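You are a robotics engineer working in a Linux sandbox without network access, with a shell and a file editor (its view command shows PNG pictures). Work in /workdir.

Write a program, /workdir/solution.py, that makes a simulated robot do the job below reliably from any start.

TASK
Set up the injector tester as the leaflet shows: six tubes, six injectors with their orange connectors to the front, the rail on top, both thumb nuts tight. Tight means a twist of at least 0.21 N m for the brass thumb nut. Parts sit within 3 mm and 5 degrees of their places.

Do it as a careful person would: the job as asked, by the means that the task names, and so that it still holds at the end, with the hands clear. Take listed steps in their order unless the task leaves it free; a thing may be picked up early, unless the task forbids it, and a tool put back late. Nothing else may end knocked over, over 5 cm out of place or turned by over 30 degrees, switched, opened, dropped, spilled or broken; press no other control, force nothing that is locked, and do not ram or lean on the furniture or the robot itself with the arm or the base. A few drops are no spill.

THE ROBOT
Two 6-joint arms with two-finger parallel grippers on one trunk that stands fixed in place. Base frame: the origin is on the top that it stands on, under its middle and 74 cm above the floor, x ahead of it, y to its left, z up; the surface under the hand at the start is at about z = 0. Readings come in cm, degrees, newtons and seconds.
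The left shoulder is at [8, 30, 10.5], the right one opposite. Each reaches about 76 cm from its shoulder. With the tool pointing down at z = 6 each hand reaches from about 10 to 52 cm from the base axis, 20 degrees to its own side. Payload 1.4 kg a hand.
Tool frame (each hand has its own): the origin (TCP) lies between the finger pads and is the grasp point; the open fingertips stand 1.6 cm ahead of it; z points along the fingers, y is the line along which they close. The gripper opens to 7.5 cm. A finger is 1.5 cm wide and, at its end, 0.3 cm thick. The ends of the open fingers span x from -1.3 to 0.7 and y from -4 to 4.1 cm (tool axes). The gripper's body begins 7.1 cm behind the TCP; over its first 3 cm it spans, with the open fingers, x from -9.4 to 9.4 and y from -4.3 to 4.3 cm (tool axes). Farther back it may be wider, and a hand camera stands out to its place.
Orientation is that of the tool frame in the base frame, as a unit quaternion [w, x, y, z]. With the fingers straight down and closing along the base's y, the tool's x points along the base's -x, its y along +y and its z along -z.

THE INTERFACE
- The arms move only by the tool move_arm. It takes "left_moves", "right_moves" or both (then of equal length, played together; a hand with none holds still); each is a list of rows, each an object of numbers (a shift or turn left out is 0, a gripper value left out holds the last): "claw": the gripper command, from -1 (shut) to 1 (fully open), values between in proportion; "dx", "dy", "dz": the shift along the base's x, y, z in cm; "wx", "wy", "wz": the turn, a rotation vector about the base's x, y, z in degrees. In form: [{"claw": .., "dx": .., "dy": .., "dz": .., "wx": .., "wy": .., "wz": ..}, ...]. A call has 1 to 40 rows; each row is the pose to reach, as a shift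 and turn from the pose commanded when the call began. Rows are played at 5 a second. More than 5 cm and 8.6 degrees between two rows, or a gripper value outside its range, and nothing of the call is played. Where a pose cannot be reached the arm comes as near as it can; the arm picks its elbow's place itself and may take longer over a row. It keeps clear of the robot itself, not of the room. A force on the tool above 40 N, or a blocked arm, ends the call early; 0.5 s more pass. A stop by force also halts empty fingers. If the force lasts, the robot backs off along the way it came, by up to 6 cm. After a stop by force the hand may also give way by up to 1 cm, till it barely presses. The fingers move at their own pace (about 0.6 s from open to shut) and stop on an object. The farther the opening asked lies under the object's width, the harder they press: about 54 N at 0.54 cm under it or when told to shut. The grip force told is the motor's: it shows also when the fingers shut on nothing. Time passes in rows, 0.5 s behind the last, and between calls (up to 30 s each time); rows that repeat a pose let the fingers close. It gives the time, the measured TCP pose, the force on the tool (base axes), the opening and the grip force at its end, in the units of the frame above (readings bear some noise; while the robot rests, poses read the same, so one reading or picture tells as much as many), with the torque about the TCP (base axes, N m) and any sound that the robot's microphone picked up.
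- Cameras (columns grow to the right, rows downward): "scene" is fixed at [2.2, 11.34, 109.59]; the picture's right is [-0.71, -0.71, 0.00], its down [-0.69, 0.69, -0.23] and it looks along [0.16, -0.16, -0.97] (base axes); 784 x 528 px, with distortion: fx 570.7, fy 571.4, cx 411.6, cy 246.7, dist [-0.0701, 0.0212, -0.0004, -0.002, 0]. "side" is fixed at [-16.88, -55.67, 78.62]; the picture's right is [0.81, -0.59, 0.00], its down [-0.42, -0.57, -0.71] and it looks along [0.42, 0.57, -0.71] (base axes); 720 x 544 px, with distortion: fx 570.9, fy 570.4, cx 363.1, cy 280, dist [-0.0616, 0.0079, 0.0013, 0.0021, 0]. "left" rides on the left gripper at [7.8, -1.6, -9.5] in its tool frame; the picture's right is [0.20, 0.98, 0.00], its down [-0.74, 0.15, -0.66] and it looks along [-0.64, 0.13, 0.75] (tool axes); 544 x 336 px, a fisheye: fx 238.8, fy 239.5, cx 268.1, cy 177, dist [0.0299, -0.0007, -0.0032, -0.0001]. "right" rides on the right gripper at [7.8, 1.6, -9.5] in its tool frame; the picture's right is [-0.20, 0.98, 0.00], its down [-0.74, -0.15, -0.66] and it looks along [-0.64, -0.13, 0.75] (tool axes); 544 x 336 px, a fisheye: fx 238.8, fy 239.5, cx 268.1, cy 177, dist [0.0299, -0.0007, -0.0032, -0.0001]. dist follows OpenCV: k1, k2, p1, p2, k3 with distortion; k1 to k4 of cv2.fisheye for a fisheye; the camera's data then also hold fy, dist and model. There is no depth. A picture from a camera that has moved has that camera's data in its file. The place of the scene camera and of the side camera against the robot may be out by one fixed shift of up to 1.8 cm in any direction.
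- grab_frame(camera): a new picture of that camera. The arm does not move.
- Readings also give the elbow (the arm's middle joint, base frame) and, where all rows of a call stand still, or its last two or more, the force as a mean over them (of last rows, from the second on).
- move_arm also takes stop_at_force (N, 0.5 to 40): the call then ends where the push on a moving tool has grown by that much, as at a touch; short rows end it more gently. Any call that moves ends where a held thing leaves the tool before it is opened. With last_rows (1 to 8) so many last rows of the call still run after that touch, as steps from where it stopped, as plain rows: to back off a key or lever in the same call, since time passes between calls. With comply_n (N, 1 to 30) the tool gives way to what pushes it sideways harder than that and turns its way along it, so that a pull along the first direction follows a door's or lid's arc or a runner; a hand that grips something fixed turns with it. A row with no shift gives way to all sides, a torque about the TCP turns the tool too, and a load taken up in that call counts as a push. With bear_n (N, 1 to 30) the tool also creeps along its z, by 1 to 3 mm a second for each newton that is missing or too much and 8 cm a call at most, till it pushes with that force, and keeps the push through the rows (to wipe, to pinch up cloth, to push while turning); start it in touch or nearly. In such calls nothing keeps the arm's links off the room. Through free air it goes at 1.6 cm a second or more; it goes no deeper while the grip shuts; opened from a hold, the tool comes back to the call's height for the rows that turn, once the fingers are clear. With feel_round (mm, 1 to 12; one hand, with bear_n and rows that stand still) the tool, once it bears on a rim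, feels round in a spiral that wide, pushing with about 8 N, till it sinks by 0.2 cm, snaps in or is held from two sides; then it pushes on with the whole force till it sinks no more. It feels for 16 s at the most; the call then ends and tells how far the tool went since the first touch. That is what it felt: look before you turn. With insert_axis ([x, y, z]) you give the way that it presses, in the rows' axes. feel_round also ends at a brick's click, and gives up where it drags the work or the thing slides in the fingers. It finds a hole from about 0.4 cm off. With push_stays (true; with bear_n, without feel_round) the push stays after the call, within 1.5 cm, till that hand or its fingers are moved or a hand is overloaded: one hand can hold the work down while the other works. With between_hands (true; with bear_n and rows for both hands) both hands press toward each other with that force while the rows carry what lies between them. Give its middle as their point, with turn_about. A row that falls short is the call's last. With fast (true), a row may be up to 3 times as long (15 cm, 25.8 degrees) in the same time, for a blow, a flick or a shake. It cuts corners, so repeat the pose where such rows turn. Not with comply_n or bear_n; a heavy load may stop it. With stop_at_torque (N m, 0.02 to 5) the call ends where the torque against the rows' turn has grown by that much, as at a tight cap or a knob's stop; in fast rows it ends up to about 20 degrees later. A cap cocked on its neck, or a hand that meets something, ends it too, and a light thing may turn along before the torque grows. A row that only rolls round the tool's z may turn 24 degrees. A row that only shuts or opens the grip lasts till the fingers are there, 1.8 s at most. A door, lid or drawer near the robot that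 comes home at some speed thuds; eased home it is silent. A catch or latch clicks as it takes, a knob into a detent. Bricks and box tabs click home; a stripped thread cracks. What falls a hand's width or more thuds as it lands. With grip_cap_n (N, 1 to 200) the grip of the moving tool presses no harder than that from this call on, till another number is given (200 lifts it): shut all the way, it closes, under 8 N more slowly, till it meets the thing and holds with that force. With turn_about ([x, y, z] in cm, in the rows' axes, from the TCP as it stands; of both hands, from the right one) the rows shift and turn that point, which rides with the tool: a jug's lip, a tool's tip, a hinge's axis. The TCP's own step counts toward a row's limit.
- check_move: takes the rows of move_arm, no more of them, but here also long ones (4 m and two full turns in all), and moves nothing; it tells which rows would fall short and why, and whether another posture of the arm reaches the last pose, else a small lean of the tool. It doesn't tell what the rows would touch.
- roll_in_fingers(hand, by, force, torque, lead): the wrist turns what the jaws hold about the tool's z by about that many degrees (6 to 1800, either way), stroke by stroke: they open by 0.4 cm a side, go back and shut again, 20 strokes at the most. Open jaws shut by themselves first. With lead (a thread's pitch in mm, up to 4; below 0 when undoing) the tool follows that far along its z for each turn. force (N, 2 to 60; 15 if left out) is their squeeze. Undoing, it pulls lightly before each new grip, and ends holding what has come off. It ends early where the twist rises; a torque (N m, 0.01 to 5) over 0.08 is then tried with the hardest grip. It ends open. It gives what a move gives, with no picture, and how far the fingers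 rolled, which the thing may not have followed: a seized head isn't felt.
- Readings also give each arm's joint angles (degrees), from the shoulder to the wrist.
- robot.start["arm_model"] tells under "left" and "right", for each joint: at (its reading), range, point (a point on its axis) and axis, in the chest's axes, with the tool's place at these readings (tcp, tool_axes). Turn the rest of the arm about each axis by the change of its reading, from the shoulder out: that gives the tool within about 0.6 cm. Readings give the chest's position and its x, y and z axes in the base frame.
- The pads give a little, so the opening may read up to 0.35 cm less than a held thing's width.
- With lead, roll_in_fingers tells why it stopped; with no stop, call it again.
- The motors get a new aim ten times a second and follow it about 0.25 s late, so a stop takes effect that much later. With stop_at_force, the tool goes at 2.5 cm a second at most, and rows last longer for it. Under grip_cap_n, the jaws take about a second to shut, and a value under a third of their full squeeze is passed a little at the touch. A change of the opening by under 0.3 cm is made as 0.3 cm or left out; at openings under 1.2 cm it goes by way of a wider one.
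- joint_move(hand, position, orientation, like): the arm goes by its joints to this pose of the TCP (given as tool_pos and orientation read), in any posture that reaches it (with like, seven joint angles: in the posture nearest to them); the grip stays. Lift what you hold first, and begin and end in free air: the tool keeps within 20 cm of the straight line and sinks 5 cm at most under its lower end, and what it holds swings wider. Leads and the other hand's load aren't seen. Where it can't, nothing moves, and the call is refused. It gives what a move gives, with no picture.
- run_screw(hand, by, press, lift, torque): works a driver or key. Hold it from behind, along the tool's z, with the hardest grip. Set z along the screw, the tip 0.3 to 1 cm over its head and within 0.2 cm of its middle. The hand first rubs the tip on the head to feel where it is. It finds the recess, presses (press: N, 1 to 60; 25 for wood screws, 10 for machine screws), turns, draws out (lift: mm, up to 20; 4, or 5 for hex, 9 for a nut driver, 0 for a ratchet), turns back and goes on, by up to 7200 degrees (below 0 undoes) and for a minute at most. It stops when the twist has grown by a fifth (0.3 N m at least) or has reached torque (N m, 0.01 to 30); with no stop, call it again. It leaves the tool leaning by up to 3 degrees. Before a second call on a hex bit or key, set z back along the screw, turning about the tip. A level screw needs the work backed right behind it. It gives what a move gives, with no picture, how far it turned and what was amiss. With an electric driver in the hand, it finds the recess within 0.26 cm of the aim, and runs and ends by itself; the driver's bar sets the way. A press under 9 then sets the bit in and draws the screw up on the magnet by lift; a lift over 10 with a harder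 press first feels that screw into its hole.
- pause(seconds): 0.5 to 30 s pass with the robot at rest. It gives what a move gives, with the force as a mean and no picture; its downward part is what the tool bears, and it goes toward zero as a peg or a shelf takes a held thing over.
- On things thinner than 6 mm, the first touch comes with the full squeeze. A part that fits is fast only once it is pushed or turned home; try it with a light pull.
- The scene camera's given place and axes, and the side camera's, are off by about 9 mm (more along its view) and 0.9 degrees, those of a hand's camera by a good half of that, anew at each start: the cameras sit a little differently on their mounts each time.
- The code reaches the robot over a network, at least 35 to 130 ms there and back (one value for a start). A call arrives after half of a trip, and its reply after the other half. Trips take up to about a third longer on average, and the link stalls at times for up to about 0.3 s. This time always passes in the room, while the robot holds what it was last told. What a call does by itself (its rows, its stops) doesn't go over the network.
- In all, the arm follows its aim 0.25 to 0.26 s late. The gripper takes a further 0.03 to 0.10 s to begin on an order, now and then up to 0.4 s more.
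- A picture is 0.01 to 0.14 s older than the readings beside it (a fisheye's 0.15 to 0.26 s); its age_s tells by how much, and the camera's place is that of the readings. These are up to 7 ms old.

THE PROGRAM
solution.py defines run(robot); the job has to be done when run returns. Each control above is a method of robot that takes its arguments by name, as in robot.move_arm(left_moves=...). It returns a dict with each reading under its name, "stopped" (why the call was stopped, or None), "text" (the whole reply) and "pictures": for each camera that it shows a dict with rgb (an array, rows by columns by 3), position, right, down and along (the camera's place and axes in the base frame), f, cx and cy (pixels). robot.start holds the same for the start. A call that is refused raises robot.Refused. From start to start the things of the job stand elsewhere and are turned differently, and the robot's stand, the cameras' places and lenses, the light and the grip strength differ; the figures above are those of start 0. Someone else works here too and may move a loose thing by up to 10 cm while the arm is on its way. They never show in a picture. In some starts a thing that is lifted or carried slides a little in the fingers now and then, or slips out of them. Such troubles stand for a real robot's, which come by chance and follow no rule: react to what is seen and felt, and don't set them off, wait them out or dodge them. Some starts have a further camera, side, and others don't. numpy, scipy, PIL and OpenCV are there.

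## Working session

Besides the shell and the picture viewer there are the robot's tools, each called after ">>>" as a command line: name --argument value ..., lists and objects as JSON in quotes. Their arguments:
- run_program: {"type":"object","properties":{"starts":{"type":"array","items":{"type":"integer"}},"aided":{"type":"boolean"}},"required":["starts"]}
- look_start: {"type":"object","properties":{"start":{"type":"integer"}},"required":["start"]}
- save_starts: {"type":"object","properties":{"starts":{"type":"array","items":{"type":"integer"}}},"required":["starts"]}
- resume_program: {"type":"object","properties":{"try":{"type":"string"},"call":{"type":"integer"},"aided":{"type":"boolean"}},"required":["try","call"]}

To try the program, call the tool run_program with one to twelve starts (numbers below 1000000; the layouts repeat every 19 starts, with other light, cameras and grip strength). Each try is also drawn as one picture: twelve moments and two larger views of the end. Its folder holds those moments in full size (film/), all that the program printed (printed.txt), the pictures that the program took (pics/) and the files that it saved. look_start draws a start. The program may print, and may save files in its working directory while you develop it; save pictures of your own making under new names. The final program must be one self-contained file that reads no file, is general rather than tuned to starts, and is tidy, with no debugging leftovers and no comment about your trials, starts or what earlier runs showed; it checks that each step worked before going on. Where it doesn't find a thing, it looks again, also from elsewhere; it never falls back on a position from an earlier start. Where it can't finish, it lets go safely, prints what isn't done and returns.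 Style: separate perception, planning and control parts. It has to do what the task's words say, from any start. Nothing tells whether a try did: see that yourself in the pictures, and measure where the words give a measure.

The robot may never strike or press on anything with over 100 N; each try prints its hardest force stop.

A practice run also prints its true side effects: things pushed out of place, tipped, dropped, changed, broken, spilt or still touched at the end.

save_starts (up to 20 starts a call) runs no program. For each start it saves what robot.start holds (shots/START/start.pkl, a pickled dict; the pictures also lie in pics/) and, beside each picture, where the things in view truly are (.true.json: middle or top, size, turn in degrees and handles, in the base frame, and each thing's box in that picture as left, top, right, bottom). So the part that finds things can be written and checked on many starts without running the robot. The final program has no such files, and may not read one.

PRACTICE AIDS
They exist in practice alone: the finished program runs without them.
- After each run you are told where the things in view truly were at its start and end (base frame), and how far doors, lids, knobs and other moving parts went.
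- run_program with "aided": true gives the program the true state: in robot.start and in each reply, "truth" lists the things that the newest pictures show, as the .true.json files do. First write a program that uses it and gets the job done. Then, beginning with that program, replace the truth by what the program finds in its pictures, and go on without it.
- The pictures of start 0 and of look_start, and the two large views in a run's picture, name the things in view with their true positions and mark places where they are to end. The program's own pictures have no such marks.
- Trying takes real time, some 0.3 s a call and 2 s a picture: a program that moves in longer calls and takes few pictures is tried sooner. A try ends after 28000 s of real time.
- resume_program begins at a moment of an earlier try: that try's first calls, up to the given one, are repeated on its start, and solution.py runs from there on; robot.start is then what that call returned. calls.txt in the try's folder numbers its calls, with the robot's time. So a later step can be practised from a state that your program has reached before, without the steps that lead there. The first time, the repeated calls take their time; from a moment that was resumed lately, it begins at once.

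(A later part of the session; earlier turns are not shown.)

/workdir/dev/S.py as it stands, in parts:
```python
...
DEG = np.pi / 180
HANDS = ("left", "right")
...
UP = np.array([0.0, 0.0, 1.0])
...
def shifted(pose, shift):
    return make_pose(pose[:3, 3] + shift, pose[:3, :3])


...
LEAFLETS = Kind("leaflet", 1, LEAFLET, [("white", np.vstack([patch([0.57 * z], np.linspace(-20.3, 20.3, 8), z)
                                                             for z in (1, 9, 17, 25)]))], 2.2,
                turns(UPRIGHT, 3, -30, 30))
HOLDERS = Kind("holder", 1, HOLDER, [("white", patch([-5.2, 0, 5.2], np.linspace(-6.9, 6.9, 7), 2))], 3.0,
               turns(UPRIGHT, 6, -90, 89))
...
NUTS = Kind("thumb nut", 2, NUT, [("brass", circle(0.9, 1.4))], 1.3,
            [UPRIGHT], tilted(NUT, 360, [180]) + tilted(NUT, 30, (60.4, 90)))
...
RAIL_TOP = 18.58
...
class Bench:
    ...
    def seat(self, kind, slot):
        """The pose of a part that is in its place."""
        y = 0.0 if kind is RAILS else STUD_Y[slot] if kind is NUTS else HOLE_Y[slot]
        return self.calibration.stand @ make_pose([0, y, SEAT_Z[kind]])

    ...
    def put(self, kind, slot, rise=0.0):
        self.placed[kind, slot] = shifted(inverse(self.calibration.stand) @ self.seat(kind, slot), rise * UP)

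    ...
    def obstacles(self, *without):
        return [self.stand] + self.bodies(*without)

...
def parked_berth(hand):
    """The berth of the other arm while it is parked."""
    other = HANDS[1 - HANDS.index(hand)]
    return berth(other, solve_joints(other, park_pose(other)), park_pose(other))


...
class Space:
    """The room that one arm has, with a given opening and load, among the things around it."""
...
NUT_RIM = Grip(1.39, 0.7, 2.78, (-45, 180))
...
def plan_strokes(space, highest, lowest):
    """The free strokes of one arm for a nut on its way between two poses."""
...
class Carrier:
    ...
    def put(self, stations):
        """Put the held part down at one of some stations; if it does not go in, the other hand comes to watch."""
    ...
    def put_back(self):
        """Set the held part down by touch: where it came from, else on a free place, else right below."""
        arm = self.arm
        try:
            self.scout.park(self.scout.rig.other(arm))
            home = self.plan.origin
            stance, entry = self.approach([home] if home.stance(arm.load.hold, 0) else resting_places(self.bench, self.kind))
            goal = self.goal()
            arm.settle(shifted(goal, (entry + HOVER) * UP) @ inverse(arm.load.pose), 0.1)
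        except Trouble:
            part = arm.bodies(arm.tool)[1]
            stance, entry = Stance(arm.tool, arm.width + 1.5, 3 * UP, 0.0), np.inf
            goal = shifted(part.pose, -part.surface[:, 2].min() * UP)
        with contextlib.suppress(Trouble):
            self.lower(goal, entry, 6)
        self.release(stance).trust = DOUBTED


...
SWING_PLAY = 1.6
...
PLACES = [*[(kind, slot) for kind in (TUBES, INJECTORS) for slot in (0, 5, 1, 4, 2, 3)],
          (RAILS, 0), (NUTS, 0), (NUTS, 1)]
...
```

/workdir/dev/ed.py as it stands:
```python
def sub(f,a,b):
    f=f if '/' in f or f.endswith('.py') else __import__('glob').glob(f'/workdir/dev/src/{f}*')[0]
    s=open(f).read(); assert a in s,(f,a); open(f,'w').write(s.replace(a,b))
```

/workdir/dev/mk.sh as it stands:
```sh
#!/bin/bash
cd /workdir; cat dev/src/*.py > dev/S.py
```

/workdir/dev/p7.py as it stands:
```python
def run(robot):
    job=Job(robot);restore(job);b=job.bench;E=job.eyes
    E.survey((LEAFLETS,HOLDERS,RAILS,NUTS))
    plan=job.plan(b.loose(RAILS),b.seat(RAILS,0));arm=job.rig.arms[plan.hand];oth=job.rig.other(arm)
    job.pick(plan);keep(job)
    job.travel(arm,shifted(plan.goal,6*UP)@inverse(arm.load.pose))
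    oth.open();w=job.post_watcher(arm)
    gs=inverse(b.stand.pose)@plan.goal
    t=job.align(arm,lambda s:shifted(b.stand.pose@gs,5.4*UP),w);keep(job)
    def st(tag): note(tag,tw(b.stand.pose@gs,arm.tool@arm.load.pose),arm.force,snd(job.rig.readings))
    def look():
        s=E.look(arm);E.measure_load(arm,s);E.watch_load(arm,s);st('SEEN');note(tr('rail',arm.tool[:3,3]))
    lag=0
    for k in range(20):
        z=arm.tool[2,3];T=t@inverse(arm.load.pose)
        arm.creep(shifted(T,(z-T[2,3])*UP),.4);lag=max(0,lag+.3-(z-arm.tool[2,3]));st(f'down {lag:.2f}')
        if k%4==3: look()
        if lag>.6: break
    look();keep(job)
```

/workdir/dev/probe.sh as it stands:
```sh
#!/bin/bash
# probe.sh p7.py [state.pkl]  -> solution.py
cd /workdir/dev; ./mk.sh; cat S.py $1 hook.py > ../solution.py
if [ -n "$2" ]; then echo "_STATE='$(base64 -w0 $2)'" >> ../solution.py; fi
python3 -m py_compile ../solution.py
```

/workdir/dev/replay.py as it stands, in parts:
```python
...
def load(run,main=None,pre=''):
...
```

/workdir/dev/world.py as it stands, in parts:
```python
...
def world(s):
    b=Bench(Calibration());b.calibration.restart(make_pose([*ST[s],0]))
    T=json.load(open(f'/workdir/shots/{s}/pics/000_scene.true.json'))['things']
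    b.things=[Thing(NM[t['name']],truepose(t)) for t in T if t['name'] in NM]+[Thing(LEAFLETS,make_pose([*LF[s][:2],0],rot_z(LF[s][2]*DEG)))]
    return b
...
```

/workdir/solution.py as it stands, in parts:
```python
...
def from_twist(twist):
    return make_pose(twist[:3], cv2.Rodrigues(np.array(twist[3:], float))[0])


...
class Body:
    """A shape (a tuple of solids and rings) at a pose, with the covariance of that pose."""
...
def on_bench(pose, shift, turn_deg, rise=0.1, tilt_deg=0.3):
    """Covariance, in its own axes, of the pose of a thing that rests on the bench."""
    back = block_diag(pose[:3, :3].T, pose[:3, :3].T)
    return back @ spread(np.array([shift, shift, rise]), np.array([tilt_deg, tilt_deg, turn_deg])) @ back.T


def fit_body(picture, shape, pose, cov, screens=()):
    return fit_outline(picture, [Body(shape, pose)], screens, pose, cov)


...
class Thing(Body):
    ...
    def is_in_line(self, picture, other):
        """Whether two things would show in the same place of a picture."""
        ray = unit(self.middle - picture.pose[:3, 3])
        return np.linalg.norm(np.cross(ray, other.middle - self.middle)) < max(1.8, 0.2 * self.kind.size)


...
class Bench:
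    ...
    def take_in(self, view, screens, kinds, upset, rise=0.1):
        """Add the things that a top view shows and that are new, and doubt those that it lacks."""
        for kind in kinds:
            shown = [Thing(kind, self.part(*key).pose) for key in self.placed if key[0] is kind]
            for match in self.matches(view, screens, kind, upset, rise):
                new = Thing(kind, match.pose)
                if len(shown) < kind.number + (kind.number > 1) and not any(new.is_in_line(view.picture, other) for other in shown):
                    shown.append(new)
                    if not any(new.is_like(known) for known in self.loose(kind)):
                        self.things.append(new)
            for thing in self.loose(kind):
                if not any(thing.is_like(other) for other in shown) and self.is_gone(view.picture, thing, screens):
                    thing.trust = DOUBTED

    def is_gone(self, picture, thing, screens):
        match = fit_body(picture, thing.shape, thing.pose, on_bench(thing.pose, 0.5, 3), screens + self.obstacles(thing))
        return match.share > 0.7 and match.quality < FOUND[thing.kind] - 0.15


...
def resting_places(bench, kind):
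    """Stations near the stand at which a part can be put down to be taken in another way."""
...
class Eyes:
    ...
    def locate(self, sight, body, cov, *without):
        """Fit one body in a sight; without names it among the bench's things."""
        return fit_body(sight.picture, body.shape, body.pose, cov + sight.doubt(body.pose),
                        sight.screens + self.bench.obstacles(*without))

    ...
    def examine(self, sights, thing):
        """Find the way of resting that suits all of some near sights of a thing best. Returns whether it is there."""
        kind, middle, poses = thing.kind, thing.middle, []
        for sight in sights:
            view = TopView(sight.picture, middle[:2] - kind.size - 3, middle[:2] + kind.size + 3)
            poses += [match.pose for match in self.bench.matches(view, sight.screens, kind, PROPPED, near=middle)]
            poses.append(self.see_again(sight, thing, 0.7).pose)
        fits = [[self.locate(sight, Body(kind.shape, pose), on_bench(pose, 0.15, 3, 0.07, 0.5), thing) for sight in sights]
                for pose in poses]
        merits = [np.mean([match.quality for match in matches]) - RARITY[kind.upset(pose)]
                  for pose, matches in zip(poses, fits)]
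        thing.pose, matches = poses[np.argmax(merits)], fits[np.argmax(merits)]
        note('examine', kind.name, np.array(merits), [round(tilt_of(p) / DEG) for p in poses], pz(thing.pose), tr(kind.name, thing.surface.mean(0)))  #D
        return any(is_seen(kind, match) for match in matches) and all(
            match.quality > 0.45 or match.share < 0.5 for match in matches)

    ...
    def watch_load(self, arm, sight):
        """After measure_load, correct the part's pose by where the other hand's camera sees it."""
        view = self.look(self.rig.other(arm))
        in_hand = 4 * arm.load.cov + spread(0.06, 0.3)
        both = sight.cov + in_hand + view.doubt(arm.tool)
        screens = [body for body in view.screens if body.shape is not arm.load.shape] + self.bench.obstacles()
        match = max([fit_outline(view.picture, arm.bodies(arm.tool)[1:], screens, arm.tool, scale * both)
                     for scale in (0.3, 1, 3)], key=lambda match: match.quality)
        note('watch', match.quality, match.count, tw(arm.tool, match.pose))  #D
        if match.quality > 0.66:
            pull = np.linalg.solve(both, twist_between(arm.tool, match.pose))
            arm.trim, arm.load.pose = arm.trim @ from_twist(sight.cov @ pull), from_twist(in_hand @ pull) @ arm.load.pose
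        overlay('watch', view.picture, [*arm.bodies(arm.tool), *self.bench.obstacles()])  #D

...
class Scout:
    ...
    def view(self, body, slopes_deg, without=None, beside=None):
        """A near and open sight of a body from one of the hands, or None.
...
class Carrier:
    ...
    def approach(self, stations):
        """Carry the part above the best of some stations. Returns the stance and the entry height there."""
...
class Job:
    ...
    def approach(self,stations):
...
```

```bash
cd /workdir/dev; sleep 40; cat /tmp/tp_a.txt | tail -3| awk '{n=gsub(/NONE/,"NONE"); r=gsub(/>\(/,">("); print $1, "none",n,"regrasps",r,$NF}'; grep '^14' /tmp/tp_b.txt; cat > t_nut.py <<'EOF'
from world import *
for s in range(19):
    b=world(s);b.things=[t for t in b.things if t.kind in(LEAFLETS,HOLDERS)]
    for k,slot in PLACES: b.put(k,slot)
    out=[]
    for slot in (0,1):
        top=b.seat(NUTS,slot)
        sp=[Space(h,b.calibration,b.obstacles((NUTS,slot)),parked_berth(h),NUT_RIM.width+SWING_PLAY) for h in HANDS]
        st=[x for p in sp for x in plan_strokes(p,top,shifted(top,(RAIL_TOP-top[2,3])*UP))]
        x=max(st,key=lambda x:x.merit,default=None)
        out.append(x and (x.hand[0],round(x.tilt/DEG),round(x.angle/DEG)))
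    print(s,*out,end=' | ')
EOF
timeout 400 python3 t_nut.py
```

```text
7 none 0 regrasps 0 12s
8 none 0 regrasps 0 13s
9 none 0 regrasps 0 12s
14 | r:38/1+2 r:38/1+2 r:23/1+2 r:22/1+2 r:22/1+2 r:30/2+2 | r:45h10/1+3 r:60/2+3 r:15/1+2 r:15/2+2 r:15/2+2 r:15/1+2 | r:0h90/1+1>(15,-8,0|0) r:30h20/2+2 | r:30/1+2 r:23/1+3 12s
0 ('l', 36, 124) ('r', 36, 124) | 1 ('l', 30, 116) ('r', 36, 124) | 2 ('l', 30, 120) ('r', 30, 116) | 3 ('l', 30, 116) ('r', 30, 120) | 4 ('l', 36, 128) ('r', 36, 124) | 5 ('l', 36, 124) ('r', 30, 116) | 6 ('l', 30, 116) ('r', 36, 124) | 7 ('l', 30, 116) ('r', 36, 124) | 8 ('l', 30, 120) ('r', 30, 116) | 9 ('l', 30, 116) ('l', 30, 120) | 10 ('l', 30, 120) ('r', 36, 124) | 11 ('l', 30, 120) ('r', 30, 116) | 12 ('l', 36, 124) ('r', 30, 120) | 13 ('l', 30, 112) ('r', 30, 88) | 14 ('r', 36, 124) ('r', 36, 124) | 15 ('l', 30, 116) ('r', 36, 124) | 16 ('l', 30, 120) ('r', 36, 124) | 17 ('l', 36, 124) ('r', 30, 116) | 18 ('l', 30, 112) ('l', 36, 120) | 
```

```bash
cd /workdir/dev; (timeout 570 python3 t_lie.py n 0 1 4 6 8 9 13 14 17 18 > /tmp/tl_n.txt 2>&1 &); timeout 560 python3 t_lie.py i 0 1 4 6 9 14 > /tmp/tl_i.txt 2>&1; cat /tmp/tl_n.txt /tmp/tl_i.txt
```

```text
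0 47,28,l2:31,r0:7 50,-23,r2:31,r0:8 21s
1 49,27,l2:31,l0:8 40,-22,r2:32,l0:9 19s
4 48,19,l2:31,l0:7 46,-25,r2:30,l0:7 22s
6 48,31,l2:33,l0:9 42,-22,r2:31,r0:8 18s
8 43,23,l2:31,r0:7 45,-29,r2:30,l0:7 20s
9 41,51,l2:31,l0:8 41,-2,r2:30,l0:7 14s
13 38,15,l2:31,r0:8 38,-30,r2:31,l0:8 27s
14 53,4,r2:32,r0:7 44,-51,r2:31,l0:8 19s
17 49,8,l2:31,r0:7 46,-29,r2:30,l0:7 22s
18 42,49,l2:31,l0:7 40,5,l2:30,l0:8 14s
0 27,-31,r1:39,l0:6 22,-48,r4:51,l0:6 24,-35,r1:35,r0:5 37,-22,r3:23 33s
1 27,-34,r1:31,r0:7 42,-29,r3:21 47,-39,r1:47,r3:22 28,-16,l4:52,r0:7 34s
4 21,-20,r3:20 16,-29,NONE 24,-40,r3:66,r3:29,r0:4 32,-35,r3:46,l0:10 93s
6 33,-27,r1:43,l0:6 31,-34,r3:50,r3:19 27,-30,r1:23 27,-32,l1:37,l0:5 35s
9 18,-12,l3:55,l1:13 38,-3,l1:59,l3:29,l0:5 26,-6,r3:44,l1:13 19,-23,r4:63,r3:22 68s
Traceback (most recent call last):
  File "/workdir/dev/t_lie.py", line 28, in <module>
    h=b.loose(HOLDERS)[0];poses=[]
      ~~~~~~~~~~~~~~~~^^^
IndexError: list index out of range
```

```bash
cd /workdir/dev; python3 - <<'EOF'
from ed import sub
sub('90','no hand can take a {things[0].kind.name} as it lies','no hand can take the {things[0].kind.name} as it lies')
sub('90','''        for action, *arguments in steps:
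            if action == self.install:
                print(f"Not done: {arguments[0].name} {arguments[1] + 1} is not in its place.")
''','''        for kind, count in collections.Counter(kind for kind, slot in PLACES
                                               if (kind, slot) not in self.bench.placed).items():
            print(f"Not done: {kind.name}, {count} of {kind.number} not in place.")
''')
EOF
cat > final.sh <<'EOF'
#!/bin/bash
# builds the tidy solution.py (no #D lines, no hook)
cd /workdir/dev; ./mk.sh; grep -v '#D$' S.py | python3 -c "import sys; print(sys.stdin.read().rstrip())" > ../solution.py; python3 -m py_compile ../solution.py; wc -l ../solution.py
EOF
chmod +x final.sh; ./final.sh; awk 'length>120{print FILENAME": "FNR": "length}' ../solution.py; ./probe.sh p0.py; cp -r src src_v4
```

```text
2560 ../solution.py
../solution.py: 1101: 132
../solution.py: 1110: 121
../solution.py: 1865: 123
../solution.py: 1902: 121
../solution.py: 2222: 125
```

```bash
cd /workdir/dev; python3 - <<'EOF'
from ed import sub
sub('57','''                if len(shown) < kind.number + (kind.number > 1) and not any(new.is_in_line(view.picture, other) for other in shown):
''','''                if (len(shown) < kind.number + (kind.number > 1)
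                        and not any(new.is_in_line(view.picture, other) for other in shown)):
''')
sub('57','''        match = fit_body(picture, thing.shape, thing.pose, on_bench(thing.pose, 0.5, 3), screens + self.obstacles(thing))
''','''        match = fit_body(picture, thing.shape, thing.pose, on_bench(thing.pose, 0.5, 3),
                         screens + self.obstacles(thing))
''')
sub('75','''        fits = [[self.locate(sight, Body(kind.shape, pose), on_bench(pose, 0.15, 3, 0.07, 0.5), thing) for sight in sights]
                for pose in poses]
''','''        fits = [[self.locate(sight, Body(kind.shape, pose), on_bench(pose, 0.15, 3, 0.07, 0.5), thing)
                 for sight in sights] for pose in poses]
''')
sub('75','''            arm.trim, arm.load.pose = arm.trim @ from_twist(sight.cov @ pull), from_twist(in_hand @ pull) @ arm.load.pose
''','''            arm.trim = arm.trim @ from_twist(sight.cov @ pull)
            arm.load.pose = from_twist(in_hand @ pull) @ arm.load.pose
''')
sub('80','''            stance, entry = self.approach([home] if home.stance(arm.load.hold, 0) else resting_places(self.bench, self.kind))
''','''            stations = [home] if home.stance(arm.load.hold, 0) else resting_places(self.bench, self.kind)
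            stance, entry = self.approach(stations)
''')
EOF
./final.sh; awk 'length>120{print FNR": "length}' ../solution.py; ./probe.sh p0.py; rm -r src_v4; cp -r src src_v4; df -h /workdir | tail -1
```

```text
2564 ../solution.py
/dev/vda        252G  6.8G   75G   9% /
```

>>> run_program --starts '[34,35,36,32,33,37,22,24,28,30,31,57]' --aided true

```text
start 34: the program ran to its end; ended at 2012 s after 890 calls; force stops 0; side effects: none; picture: runs/021_start34/film.png
truly, at the start (base frame, cm): measuring tube middle [42.3, 30.4, 5.0], turned -84.0 degrees; fuel injector middle [28.3, -22.6, 4.0], turned -95.0 degrees; measuring tube middle [21.5, 25.3, 5.0], turned -71.0 degrees; fuel injector middle [27.8, -27.6, 4.0], turned -95.0 degrees; measuring tube middle [24.6, 45.9, 5.0], turned -120.0 degrees; fuel injector middle [27.4, -32.6, 4.0], turned -95.0 degrees; measuring tube middle [28.1, 31.2, 5.0], turned 111.0 degrees; fuel injector middle [34.8, -23.2, 4.0], turned -95.0 degrees; measuring tube middle [37.6, 37.6, 5.0], turned -58.0 degrees; fuel injector middle [34.3, -28.2, 4.0], turned -95.0 degrees; measuring tube middle [38.7, 47.5, 5.0], turned -62.0 degrees; fuel injector middle [33.8, -33.2, 4.0], turned -95.0 degrees; red fuel rail middle [46.9, 7.0, 2.1], turned 97.0 degrees; brass thumb nut middle [44.5, 35.5, 1.0], turned 80.0 degrees; brass thumb nut middle [48.3, -19.4, 1.0], turned -108.0 degrees; injector holder middle [31.6, -28.0, 1.1], turned -95.0 degrees
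truly, at the end (base frame, cm): measuring tube middle [31.5, 11.9, 7.0], turned -153.0 degrees; fuel injector middle [30.8, -6.5, 13.8], turned -90.0 degrees; measuring tube middle [31.5, 2.7, 7.0], turned -150.0 degrees; fuel injector middle [30.8, -1.9, 13.8], turned -90.0 degrees; measuring tube middle [31.5, 16.5, 7.0], turned 111.0 degrees; fuel injector middle [30.8, 2.7, 13.8], turned -90.0 degrees; measuring tube middle [31.5, 7.3, 7.0], turned 73.0 degrees; fuel injector middle [30.7, 16.5, 13.8], turned -90.0 degrees; measuring tube middle [31.5, -1.9, 7.0], turned -107.0 degrees; fuel injector middle [30.7, 7.3, 13.8], turned -89.0 degrees; measuring tube middle [31.5, -6.5, 7.0], turned -122.0 degrees; fuel injector middle [30.7, 11.9, 13.8], turned -90.0 degrees; red fuel rail middle [31.5, 5.0, 18.0], turned 90.0 degrees; brass thumb nut middle [31.5, 20.2, 19.5], turned 16.0 degrees; brass thumb nut middle [31.5, -10.2, 19.5], turned 3.0 degrees
The tester is set up.
 [890] calls 890 real 1818.89 in calls 1471.22

start 35: the program ran to its end; ended at 2021 s after 913 calls; force stops 0; side effects: none; picture: runs/021_start35/film.png
truly, at the start (base frame, cm): measuring tube middle [17.3, 22.5, 5.0], turned -93.0 degrees; fuel injector middle [25.2, -27.5, 4.0], turned -112.0 degrees; measuring tube middle [28.5, 26.0, 5.0], turned -91.0 degrees; fuel injector middle [23.3, -32.1, 4.0], turned -112.0 degrees; measuring tube middle [20.0, 33.9, 5.0], turned -84.0 degrees; fuel injector middle [21.4, -36.8, 4.0], turned -112.0 degrees; measuring tube middle [42.1, 23.9, 5.0], turned -66.0 degrees; fuel injector middle [31.2, -29.9, 4.0], turned -112.0 degrees; measuring tube middle [35.1, 25.8, 5.0], turned -53.0 degrees; fuel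 injector middle [29.3, -34.6, 4.0], turned -112.0 degrees; measuring tube middle [33.7, 33.2, 5.0], turned -115.0 degrees; fuel injector middle [27.5, -39.2, 4.0], turned -112.0 degrees; red fuel rail middle [50.0, -5.8, 2.1], turned -93.0 degrees; brass thumb nut middle [41.2, 16.0, 1.0], turned -83.0 degrees; brass thumb nut middle [39.5, -33.5, 1.0], turned -109.0 degrees; injector holder middle [26.8, -33.5, 1.1], turned -112.0 degrees
truly, at the end (base frame, cm): measuring tube middle [31.5, -2.7, 7.0], turned -164.0 degrees; fuel injector middle [30.8, 1.9, 13.8], turned -89.0 degrees; measuring tube middle [31.5, -11.9, 7.0], turned -160.0 degrees; fuel injector middle [30.8, -2.7, 13.8], turned -89.0 degrees; measuring tube middle [31.5, -7.3, 7.0], turned 136.0 degrees; fuel injector middle [30.8, -7.3, 13.8], turned -89.0 degrees; measuring tube middle [31.5, 1.9, 7.0], turned -166.0 degrees; fuel injector middle [30.7, 6.5, 13.8], turned -89.0 degrees; measuring tube middle [31.5, 6.5, 7.0], turned -154.0 degrees; fuel injector middle [30.8, -16.5, 13.8], turned -89.0 degrees; measuring tube middle [31.5, -16.5, 7.0], turned -155.0 degrees; fuel injector middle [30.8, -11.9, 13.8], turned -90.0 degrees; red fuel rail middle [31.5, -5.0, 18.0], turned -90.0 degrees; brass thumb nut middle [31.5, 10.2, 19.5], turned 175.0 degrees; brass thumb nut middle [31.5, -20.2, 19.5], turned -59.0 degrees
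The tester is set up.
[503] TROUBLE something is not where it was []
[658] TROUBLE the right arm stopped: stopped in row 3 (right hand): the held thi [913] calls 913 real 1810.05 in calls 1439.54

start 36: the program ran to its end; ended at 2049 s after 913 calls; force stops 0; side effects: none; picture: runs/021_start36/film.png
truly, at the start (base frame, cm): measuring tube middle [22.0, 10.4, 5.0], turned -104.0 degrees; fuel injector middle [28.6, -36.6, 4.0], turned -75.0 degrees; measuring tube middle [22.9, 25.8, 5.0], turned -124.0 degrees; fuel injector middle [29.8, -41.4, 4.0], turned -75.0 degrees; measuring tube middle [16.4, 31.0, 5.0], turned -115.0 degrees; fuel injector middle [31.1, -46.2, 4.0], turned -75.0 degrees; measuring tube middle [28.3, 18.5, 5.0], turned -72.0 degrees; fuel injector middle [34.8, -34.9, 4.0], turned -75.0 degrees; measuring tube middle [33.2, 26.8, 5.0], turned -72.0 degrees; fuel injector middle [36.1, -39.7, 4.0], turned -75.0 degrees; measuring tube middle [49.6, 33.6, 5.0], turned -4.0 degrees; fuel injector middle [37.4, -44.6, 4.0], turned -75.0 degrees; red fuel rail middle [40.3, -4.7, 2.1], turned -93.0 degrees; brass thumb nut middle [47.2, 6.4, 1.0], turned -84.0 degrees; brass thumb nut middle [47.3, -29.3, 1.0], turned -109.0 degrees; injector holder middle [33.5, -40.4, 1.1], turned -75.0 degrees
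truly, at the end (base frame, cm): measuring tube middle [31.5, 6.5, 7.0], turned -103.0 degrees; fuel injector middle [30.7, -11.9, 13.8], turned -90.0 degrees; measuring tube middle [31.5, -2.7, 7.0], turned -134.0 degrees; fuel injector middle [30.7, 1.9, 13.8], turned -90.0 degrees; measuring tube middle [31.5, -7.3, 7.0], turned 136.0 degrees; fuel injector middle [30.7, 6.5, 13.8], turned -90.0 degrees; measuring tube middle [31.5, -11.9, 7.0], turned -91.0 degrees; fuel injector middle [30.7, -7.3, 13.8], turned -90.0 degrees; measuring tube middle [31.5, 1.9, 7.0], turned 178.0 degrees; fuel injector middle [30.7, -2.7, 13.8], turned -90.0 degrees; measuring tube middle [31.5, -16.5, 7.0], turned -146.0 degrees; fuel injector middle [30.7, -16.5, 13.8], turned -90.0 degrees; red fuel rail middle [31.5, -5.0, 18.1], turned -90.0 degrees; brass thumb nut middle [31.5, 10.2, 19.5], turned -132.0 degrees; brass thumb nut middle [31.5, -20.2, 19.6], turned -97.0 degrees
The tester is set up.
[447] TROUBLE the fingers missed the rail []
[476] TROUBLE the left arm stopped: stopped in row 4 (left hand): the held thing [913] calls 913 real 1848.25 in calls 1449.47

start 32: the program ran to its end; ended at 1795 s after 851 calls; force stops 0; side effects: none; picture: runs/021_start32/film.png
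truly, at the start (base frame, cm): measuring tube middle [12.4, 9.7, 5.0], turned -86.0 degrees; fuel injector middle [19.2, -32.1, 4.0], turned -91.0 degrees; measuring tube middle [15.0, 26.0, 5.0], turned -120.0 degrees; fuel injector middle [19.1, -37.1, 4.0], turned -91.0 degrees; measuring tube middle [31.2, 33.5, 5.0], turned -112.0 degrees; fuel injector middle [19.0, -42.1, 4.0], turned -91.0 degrees; measuring tube middle [31.8, 12.1, 5.0], turned -116.0 degrees; fuel injector middle [25.7, -32.2, 4.0], turned -91.0 degrees; measuring tube middle [24.3, 24.9, 5.0], turned -58.0 degrees; fuel injector middle [25.6, -37.2, 4.0], turned -91.0 degrees; measuring tube middle [22.9, 31.5, 5.0], turned -123.0 degrees; fuel injector middle [25.5, -42.2, 4.0], turned -91.0 degrees; red fuel rail middle [35.1, -8.2, 2.1], turned 80.0 degrees; brass thumb nut middle [38.4, 14.9, 1.0], turned -58.0 degrees; brass thumb nut middle [36.6, -28.8, 1.0], turned -85.0 degrees; injector holder middle [22.9, -37.2, 1.1], turned -91.0 degrees
truly, at the end (base frame, cm): measuring tube middle [21.6, 6.5, 7.0], turned -57.0 degrees; fuel injector middle [20.8, -7.3, 13.8], turned -90.0 degrees; measuring tube middle [21.5, -7.3, 7.0], turned 149.0 degrees; fuel injector middle [20.8, -2.7, 13.8], turned -90.0 degrees; measuring tube middle [21.5, 1.9, 7.0], turned 137.0 degrees; fuel injector middle [20.7, -11.9, 13.8], turned -90.0 degrees; measuring tube middle [21.5, -16.5, 7.0], turned -117.0 degrees; fuel injector middle [20.8, 6.5, 13.8], turned -90.0 degrees; measuring tube middle [21.5, -2.7, 7.0], turned -58.0 degrees; fuel injector middle [20.8, 1.9, 13.8], turned -90.0 degrees; measuring tube middle [21.5, -11.9, 7.0], turned 98.0 degrees; fuel injector middle [20.8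, -16.5, 13.8], turned -90.0 degrees; red fuel rail middle [21.5, -5.0, 18.0], turned 90.0 degrees; brass thumb nut middle [21.5, 10.2, 19.5], turned -178.0 degrees; brass thumb nut middle [21.5, -20.2, 19.5], turned -100.0 degrees; injector holder middle [22.9, -37.1, 1.1], turned -91.0 degrees
The tester is set up.
[436] TROUBLE the left arm stopped: stopped in row 14 (left hand): the held thin [851] calls 851 real 1600.05 in calls 1268.25

start 33: the program ran to its end; ended at 1703 s after 844 calls; force stops 0; side effects: none; picture: runs/021_start33/film.png
truly, at the start (base frame, cm): measuring tube middle [21.8, -1.3, 5.0], turned -67.0 degrees; fuel injector middle [24.6, -53.5, 4.0], turned -106.0 degrees; measuring tube middle [29.1, 2.1, 5.0], turned -91.0 degrees; fuel injector middle [23.2, -58.3, 4.0], turned -106.0 degrees; measuring tube middle [26.6, 14.4, 5.0], turned 61.0 degrees; fuel injector middle [21.9, -63.1, 4.0], turned -106.0 degrees; measuring tube middle [43.6, 2.5, 5.0], turned -68.0 degrees; fuel injector middle [30.9, -55.3, 4.0], turned -106.0 degrees; measuring tube middle [37.7, 3.1, 5.0], turned -168.0 degrees; fuel injector middle [29.5, -60.1, 4.0], turned -106.0 degrees; measuring tube middle [35.2, 15.8, 5.0], turned -83.0 degrees; fuel injector middle [28.1, -64.9, 4.0], turned -106.0 degrees; red fuel rail middle [43.4, -20.8, 2.1], turned -99.0 degrees; brass thumb nut middle [51.8, 2.7, 1.0], turned -114.0 degrees; brass thumb nut middle [43.9, -52.7, 1.0], turned -113.0 degrees; leaflet middle [62.6, -28.9, 13.3], turned -85.0 degrees
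truly, at the end (base frame, cm): measuring tube middle [31.5, -13.5, 7.0], turned -105.0 degrees; fuel injector middle [30.8, -18.1, 13.8], turned -89.0 degrees; measuring tube middle [31.5, -36.5, 7.0], turned -81.0 degrees; fuel injector middle [30.7, -36.5, 13.8], turned -91.0 degrees; measuring tube middle [31.6, -31.9, 7.0], turned 31.0 degrees; fuel injector middle [30.7, -13.5, 13.8], turned -89.0 degrees; measuring tube middle [31.5, -22.7, 7.0], turned -88.0 degrees; fuel injector middle [30.7, -27.3, 13.8], turned -90.0 degrees; measuring tube middle [31.5, -18.1, 7.0], turned -97.0 degrees; fuel injector middle [30.7, -22.7, 13.8], turned -90.0 degrees; measuring tube middle [31.5, -27.3, 7.0], turned -75.0 degrees; fuel injector middle [30.8, -31.9, 13.8], turned -90.0 degrees; red fuel rail middle [31.5, -25.0, 18.0], turned -90.0 degrees; brass thumb nut middle [31.5, -9.8, 19.5], turned -170.0 degrees; brass thumb nut middle [31.5, -40.2, 19.5], turned -42.0 degrees; injector holder middle [26.9, -59.4, 1.1], turned -106.0 degrees
The tester is set up.
 [844] calls 844 real 1586.03 in calls 1288.36

start 37: the program ran to its end; ended at 1611 s after 857 calls; force stops 0; side effects: none; picture: runs/021_start37/film.png
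truly, at the start (base frame, cm): measuring tube middle [18.6, 53.1, 5.0], turned -67.0 degrees; fuel injector middle [22.3, 0.3, 4.0], turned -114.0 degrees; measuring tube middle [23.7, 61.6, 5.0], turned -77.0 degrees; fuel injector middle [20.3, -4.3, 4.0], turned -114.0 degrees; measuring tube middle [13.1, 58.8, 5.0], turned -99.0 degrees; fuel injector middle [18.3, -8.9, 4.0], turned -114.0 degrees; measuring tube middle [28.4, 55.2, 5.0], turned 85.0 degrees; fuel injector middle [28.2, -2.3, 4.0], turned -114.0 degrees; measuring tube middle [38.6, 56.6, 5.0], turned -15.0 degrees; fuel injector middle [26.2, -6.9, 4.0], turned -114.0 degrees; measuring tube middle [30.3, 72.6, 5.0], turned -86.0 degrees; fuel injector middle [24.2, -11.5, 4.0], turned -114.0 degrees; red fuel rail middle [40.0, 28.3, 2.1], turned -72.0 degrees; brass thumb nut middle [43.6, 48.7, 1.0], turned -57.0 degrees; brass thumb nut middle [39.6, 6.1, 1.0], turned -114.0 degrees; leaflet middle [58.9, 18.2, 13.3], turned -88.0 degrees
truly, at the end (base frame, cm): measuring tube middle [26.5, 23.1, 7.0], turned 134.0 degrees; fuel injector middle [25.7, 18.5, 13.8], turned -90.0 degrees; measuring tube middle [26.5, 27.7, 7.0], turned 93.0 degrees; fuel injector middle [25.8, 23.1, 13.8], turned -90.0 degrees; measuring tube middle [26.5, 41.5, 7.0], turned -96.0 degrees; fuel injector middle [25.7, 37.0, 13.8], turned -92.0 degrees; measuring tube middle [26.5, 32.3, 7.0], turned 45.0 degrees; fuel injector middle [25.8, 27.7, 13.8], turned -90.0 degrees; measuring tube middle [26.5, 18.5, 7.0], turned -155.0 degrees; fuel injector middle [25.8, 32.3, 13.8], turned -90.0 degrees; measuring tube middle [26.5, 36.9, 7.0], turned -116.0 degrees; fuel injector middle [25.7, 41.5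, 13.8], turned -89.0 degrees; red fuel rail middle [26.5, 30.0, 18.0], turned -90.0 degrees; brass thumb nut middle [26.5, 45.2, 19.5], turned -124.0 degrees; brass thumb nut middle [26.5, 14.8, 19.5], turned -97.0 degrees
The tester is set up.
 [857] calls 857 real 1592.21 in calls 1283.58

start 22: the program ran to its end; ended at 1784 s after 870 calls; force stops 0; side effects: none; picture: runs/021_start22/film.png
truly, at the start (base frame, cm): measuring tube middle [24.3, 28.7, 5.0], turned -56.0 degrees; fuel injector middle [15.1, -16.1, 4.0], turned -75.0 degrees; measuring tube middle [28.6, 35.4, 5.0], turned -104.0 degrees; fuel injector middle [16.3, -21.0, 4.0], turned -75.0 degrees; measuring tube middle [17.0, 42.8, 5.0], turned -31.0 degrees; fuel injector middle [17.6, -25.8, 4.0], turned -75.0 degrees; measuring tube middle [40.8, 34.3, 5.0], turned -87.0 degrees; fuel injector middle [21.4, -14.5, 4.0], turned -75.0 degrees; measuring tube middle [49.0, 34.3, 5.0], turned -66.0 degrees; fuel injector middle [22.6, -19.3, 4.0], turned -75.0 degrees; measuring tube middle [38.7, 41.6, 5.0], turned 8.0 degrees; fuel injector middle [23.9, -24.2, 4.0], turned -75.0 degrees; red fuel rail middle [44.1, 8.9, 2.1], turned -105.0 degrees; brass thumb nut middle [47.9, 28.9, 1.0], turned -90.0 degrees; brass thumb nut middle [33.2, -19.5, 1.0], turned -66.0 degrees; injector holder middle [20.0, -20.0, 1.1], turned -75.0 degrees
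truly, at the end (base frame, cm): measuring tube middle [31.5, 2.7, 7.0], turned -96.0 degrees; fuel injector middle [30.8, -6.6, 13.8], turned -90.0 degrees; measuring tube middle [31.5, 16.5, 7.0], turned 176.0 degrees; fuel injector middle [30.8, 7.3, 13.8], turned -90.0 degrees; measuring tube middle [31.5, 7.3, 7.0], turned -161.0 degrees; fuel injector middle [30.8, 2.7, 13.8], turned -90.0 degrees; measuring tube middle [31.5, 11.9, 7.0], turned -138.0 degrees; fuel injector middle [30.8, 16.5, 13.8], turned -90.0 degrees; measuring tube middle [31.5, -1.9, 7.0], turned -136.0 degrees; fuel injector middle [30.8, 11.8, 13.8], turned -89.0 degrees; measuring tube middle [31.5, -6.5, 7.0], turned -122.0 degrees; fuel injector middle [30.8, -1.9, 13.8], turned -90.0 degrees; red fuel rail middle [31.5, 5.0, 18.0], turned -90.0 degrees; brass thumb nut middle [31.5, 20.2, 19.5], turned -169.0 degrees; brass thumb nut middle [31.5, -10.2, 19.5], turned -61.0 degrees
The tester is set up.
 [870] calls 870 real 1731.78 in calls 1412.60

start 24: the program ran to its end; ended at 2164 s after 938 calls; force stops 0; side effects: none; picture: runs/021_start24/film.png
truly, at the start (base frame, cm): measuring tube middle [17.7, 21.0, 5.0], turned -118.0 degrees; fuel injector middle [18.2, -35.9, 4.0], turned -55.0 degrees; measuring tube middle [23.0, 14.9, 5.0], turned -97.0 degrees; fuel injector middle [21.0, -40.0, 4.0], turned -55.0 degrees; measuring tube middle [15.3, 30.8, 5.0], turned -93.0 degrees; fuel injector middle [23.9, -44.2, 4.0], turned -55.0 degrees; measuring tube middle [42.1, 21.1, 5.0], turned -119.0 degrees; fuel injector middle [23.6, -32.2, 4.0], turned -55.0 degrees; measuring tube middle [26.4, 21.7, 5.0], turned -74.0 degrees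; fuel injector middle [26.4, -36.3, 4.0], turned -55.0 degrees; measuring tube middle [35.6, 25.8, 5.0], turned -125.0 degrees; fuel injector middle [29.2, -40.5, 4.0], turned -55.0 degrees; red fuel rail middle [44.8, 0.6, 2.1], turned -97.0 degrees; brass thumb nut middle [51.5, 25.6, 1.0], turned 0.0 degrees; brass thumb nut middle [38.5, -30.4, 1.0], turned -82.0 degrees; injector holder middle [24.1, -37.9, 1.1], turned -55.0 degrees
truly, at the end (base frame, cm): measuring tube middle [31.5, -2.7, 7.0], turned -168.0 degrees; fuel injector middle [30.8, -2.7, 13.8], turned -91.0 degrees; measuring tube middle [31.5, -16.5, 7.0], turned -79.0 degrees; fuel injector middle [30.8, 1.9, 13.8], turned -91.0 degrees; measuring tube middle [31.5, -7.3, 7.0], turned 156.0 degrees; fuel injector middle [30.8, 6.5, 13.8], turned -90.0 degrees; measuring tube middle [31.5, -11.9, 7.0], turned 170.0 degrees; fuel injector middle [30.8, -11.9, 13.8], turned -90.0 degrees; measuring tube middle [31.5, 6.5, 7.0], turned -166.0 degrees; fuel injector middle [30.7, -7.3, 13.8], turned -90.0 degrees; measuring tube middle [31.5, 1.9, 7.0], turned -104.0 degrees; fuel injector middle [30.7, -16.5, 13.8], turned -90.0 degrees; red fuel rail middle [31.5, -5.0, 18.0], turned -90.0 degrees; brass thumb nut middle [31.5, 10.2, 19.6], turned -68.0 degrees; brass thumb nut middle [31.5, -20.2, 19.5], turned -69.0 degrees; injector holder middle [24.1, -37.9, 1.1], turned -55.0 degrees
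The tester is set up.
[235] TROUBLE something is not where it was [] [938] calls 938 real 1982.38 in calls 1526.12

start 28: the program ran to its end; ended at 1509 s after 793 calls; force stops 0; side effects: none; picture: runs/021_start28/film.png
truly, at the start (base frame, cm): measuring tube middle [23.6, 47.7, 5.0], turned 67.0 degrees; fuel injector middle [19.7, -4.9, 4.0], turned -93.0 degrees; measuring tube middle [17.3, 57.4, 5.0], turned -103.0 degrees; fuel injector middle [19.4, -9.9, 4.0], turned -93.0 degrees; measuring tube middle [25.4, 57.7, 5.0], turned -148.0 degrees; fuel injector middle [19.1, -14.9, 4.0], turned -93.0 degrees; measuring tube middle [33.1, 49.9, 5.0], turned -101.0 degrees; fuel injector middle [26.2, -5.3, 4.0], turned -93.0 degrees; measuring tube middle [42.9, 56.5, 5.0], turned -1.0 degrees; fuel injector middle [25.9, -10.3, 4.0], turned -93.0 degrees; measuring tube middle [37.1, 65.2, 5.0], turned -85.0 degrees; fuel injector middle [25.6, -15.2, 4.0], turned -93.0 degrees; red fuel rail middle [46.8, 20.9, 2.1], turned -108.0 degrees; brass thumb nut middle [42.2, 51.4, 1.0], turned -125.0 degrees; brass thumb nut middle [40.2, -2.5, 1.0], turned -78.0 degrees; injector holder middle [23.2, -10.1, 1.1], turned -93.0 degrees
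truly, at the end (base frame, cm): measuring tube middle [31.5, 18.1, 7.0], turned -94.0 degrees; fuel injector middle [30.8, 31.9, 13.8], turned -89.0 degrees; measuring tube middle [31.5, 36.5, 7.0], turned -124.0 degrees; fuel injector middle [30.8, 36.5, 13.8], turned -89.0 degrees; measuring tube middle [31.5, 31.9, 7.0], turned 81.0 degrees; fuel injector middle [30.8, 27.3, 13.8], turned -90.0 degrees; measuring tube middle [31.5, 13.5, 7.0], turned -161.0 degrees; fuel injector middle [30.8, 13.5, 13.8], turned -92.0 degrees; measuring tube middle [31.5, 27.3, 7.0], turned -101.0 degrees; fuel injector middle [30.8, 18.1, 13.8], turned -90.0 degrees; measuring tube middle [31.5, 22.7, 7.0], turned -166.0 degrees; fuel injector middle [30.8, 22.7, 13.8], turned -91.0 degrees; red fuel rail middle [31.5, 25.0, 18.0], turned -90.0 degrees; brass thumb nut middle [31.5, 40.2, 19.5], turned 145.0 degrees; brass thumb nut middle [31.5, 9.8, 19.5], turned -35.0 degrees
The tester is set up.
 [793] calls 793 real 1527.43 in calls 1232.82

start 30: the program ran to its end; ended at 1766 s after 831 calls; force stops 0; side effects: none; picture: runs/021_start30/film.png
truly, at the start (base frame, cm): measuring tube middle [39.6, 15.1, 5.0], turned -69.0 degrees; fuel injector middle [17.7, -33.8, 4.0], turned -86.0 degrees; measuring tube middle [21.0, 15.6, 5.0], turned -14.0 degrees; fuel injector middle [18.0, -38.8, 4.0], turned -86.0 degrees; measuring tube middle [26.9, 26.8, 5.0], turned -65.0 degrees; fuel injector middle [18.4, -43.8, 4.0], turned -86.0 degrees; measuring tube middle [45.2, 15.2, 5.0], turned -73.0 degrees; fuel injector middle [24.2, -33.3, 4.0], turned -86.0 degrees; measuring tube middle [37.0, 22.0, 5.0], turned -53.0 degrees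; fuel injector middle [24.5, -38.3, 4.0], turned -86.0 degrees; measuring tube middle [25.7, 38.1, 5.0], turned -122.0 degrees; fuel injector middle [24.8, -43.3, 4.0], turned -86.0 degrees; red fuel rail middle [46.4, -8.0, 2.1], turned 71.0 degrees; brass thumb nut middle [47.1, 21.8, 1.0], turned 68.0 degrees; brass thumb nut middle [33.3, -30.4, 1.0], turned -67.0 degrees; injector holder middle [21.8, -38.5, 1.1], turned -86.0 degrees
truly, at the end (base frame, cm): measuring tube middle [31.5, -2.7, 7.0], turned -139.0 degrees; fuel injector middle [30.7, -7.3, 13.8], turned -90.0 degrees; measuring tube middle [31.5, 1.9, 7.0], turned -34.0 degrees; fuel injector middle [30.7, -11.9, 13.8], turned -90.0 degrees; measuring tube middle [31.5, -11.9, 7.0], turned -170.0 degrees; fuel injector middle [30.7, -16.5, 13.8], turned -90.0 degrees; measuring tube middle [31.5, -7.3, 7.0], turned -123.0 degrees; fuel injector middle [30.7, -2.7, 13.8], turned -90.0 degrees; measuring tube middle [31.5, -16.5, 7.0], turned -74.0 degrees; fuel injector middle [30.7, 1.9, 13.8], turned -90.0 degrees; measuring tube middle [31.5, 6.5, 7.0], turned 138.0 degrees; fuel injector middle [30.7, 6.5, 13.8], turned -89.0 degrees; red fuel rail middle [31.5, -5.0, 18.1], turned 90.0 degrees; brass thumb nut middle [31.5, 10.2, 19.5], turned -82.0 degrees; brass thumb nut middle [31.5, -20.2, 19.6], turned 178.0 degrees; injector holder middle [21.8, -38.5, 1.1], turned -86.0 degrees
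The tester is set up.
[396] TROUBLE the right arm stopped: the arm fell short ['right hand out of reac [831] calls 831 real 1601.45 in calls 1277.76

start 31: the program ran to its end; ended at 1683 s after 848 calls; force stops 0; side effects: none; picture: runs/021_start31/film.png
truly, at the start (base frame, cm): measuring tube middle [22.8, 33.6, 5.0], turned -119.0 degrees; fuel injector middle [25.0, -27.0, 4.0], turned -55.0 degrees; measuring tube middle [41.2, 31.2, 5.0], turned -98.0 degrees; fuel injector middle [27.9, -31.1, 4.0], turned -55.0 degrees; measuring tube middle [30.8, 32.9, 5.0], turned -86.0 degrees; fuel injector middle [30.8, -35.2, 4.0], turned -55.0 degrees; measuring tube middle [36.2, 29.5, 5.0], turned -91.0 degrees; fuel injector middle [30.4, -23.3, 4.0], turned -55.0 degrees; measuring tube middle [47.5, 32.1, 5.0], turned -108.0 degrees; fuel injector middle [33.2, -27.4, 4.0], turned -55.0 degrees; measuring tube middle [26.8, 47.5, 5.0], turned 167.0 degrees; fuel injector middle [36.1, -31.4, 4.0], turned -55.0 degrees; red fuel rail middle [42.7, 3.4, 2.1], turned -95.0 degrees; brass thumb nut middle [55.5, 17.3, 1.0], turned -168.0 degrees; brass thumb nut middle [49.0, -9.7, 1.0], turned -112.0 degrees; injector holder middle [31.0, -28.9, 1.1], turned -55.0 degrees
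truly, at the end (base frame, cm): measuring tube middle [31.5, -6.5, 7.0], turned 79.0 degrees; fuel injector middle [30.7, -6.5, 13.8], turned -90.0 degrees; measuring tube middle [31.5, 2.7, 7.0], turned -157.0 degrees; fuel injector middle [30.8, -1.9, 13.8], turned -90.0 degrees; measuring tube middle [31.5, 11.9, 7.0], turned -127.0 degrees; fuel injector middle [30.8, 16.5, 13.8], turned -90.0 degrees; measuring tube middle [31.5, -1.9, 7.0], turned -170.0 degrees; fuel injector middle [30.8, 2.7, 13.8], turned -90.0 degrees; measuring tube middle [31.5, 7.3, 7.0], turned 153.0 degrees; fuel injector middle [30.8, 7.3, 13.8], turned -90.0 degrees; measuring tube middle [31.5, 16.5, 7.0], turned 68.0 degrees; fuel injector middle [30.8, 11.9, 13.8], turned -90.0 degrees; red fuel rail middle [31.6, 5.0, 18.0], turned -90.0 degrees; brass thumb nut middle [31.5, 20.2, 19.5], turned -173.0 degrees; brass thumb nut middle [31.5, -10.2, 19.5], turned -16.0 degrees
The tester is set up.
 [848] calls 848 real 1627.31 in calls 1325.99

start 57: the program ran to its end; ended at 1754 s after 889 calls; force stops 0; side effects: none; picture: runs/021_start57/film.png
truly, at the start (base frame, cm): measuring tube middle [25.7, 26.5, 5.0], turned 5.0 degrees; fuel injector middle [19.3, -30.2, 4.0], turned -70.0 degrees; measuring tube middle [18.5, 27.0, 5.0], turned -117.0 degrees; fuel injector middle [21.0, -34.9, 4.0], turned -70.0 degrees; measuring tube middle [22.3, 40.7, 5.0], turned -124.0 degrees; fuel injector middle [22.7, -39.6, 4.0], turned -70.0 degrees; measuring tube middle [32.1, 26.5, 5.0], turned -86.0 degrees; fuel injector middle [25.5, -28.0, 4.0], turned -70.0 degrees; measuring tube middle [33.2, 33.7, 5.0], turned 93.0 degrees; fuel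 injector middle [27.1, -32.7, 4.0], turned -70.0 degrees; measuring tube middle [40.5, 34.3, 5.0], turned -102.0 degrees; fuel injector middle [28.8, -37.4, 4.0], turned -70.0 degrees; red fuel rail middle [46.9, 0.4, 2.1], turned -108.0 degrees; brass thumb nut middle [46.9, 28.0, 1.0], turned 69.0 degrees; brass thumb nut middle [49.8, -22.9, 1.0], turned -113.0 degrees; injector holder middle [24.6, -33.7, 1.1], turned -70.0 degrees
truly, at the end (base frame, cm): measuring tube middle [31.5, 11.5, 7.0], turned 5.0 degrees; fuel injector middle [30.8, -2.3, 13.8], turned -90.0 degrees; measuring tube middle [31.5, -2.3, 7.0], turned 156.0 degrees; fuel injector middle [30.7, 2.3, 13.8], turned -90.0 degrees; measuring tube middle [31.5, 6.9, 7.0], turned 126.0 degrees; fuel injector middle [30.8, 6.9, 13.8], turned -90.0 degrees; measuring tube middle [31.5, 2.3, 7.0], turned 167.0 degrees; fuel injector middle [30.8, -11.5, 13.8], turned -91.0 degrees; measuring tube middle [31.5, -11.5, 7.0], turned 23.0 degrees; fuel injector middle [30.8, -6.9, 13.8], turned -90.0 degrees; measuring tube middle [31.5, -6.9, 7.0], turned -152.0 degrees; fuel injector middle [30.8, 11.5, 13.8], turned -90.0 degrees; red fuel rail middle [31.5, 0.0, 18.0], turned -90.0 degrees; brass thumb nut middle [31.5, 15.2, 19.5], turned 57.0 degrees; brass thumb nut middle [31.5, -15.2, 19.5], turned -58.0 degrees; injector holder middle [24.6, -33.7, 1.1], turned -70.0 degrees
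The tester is set up.
[253] TROUBLE there is no room to take the injector as planned []
[450] TROUBLE the injector does not sit right [] [889] calls 889 real 1672.38 in calls 1331.52
```

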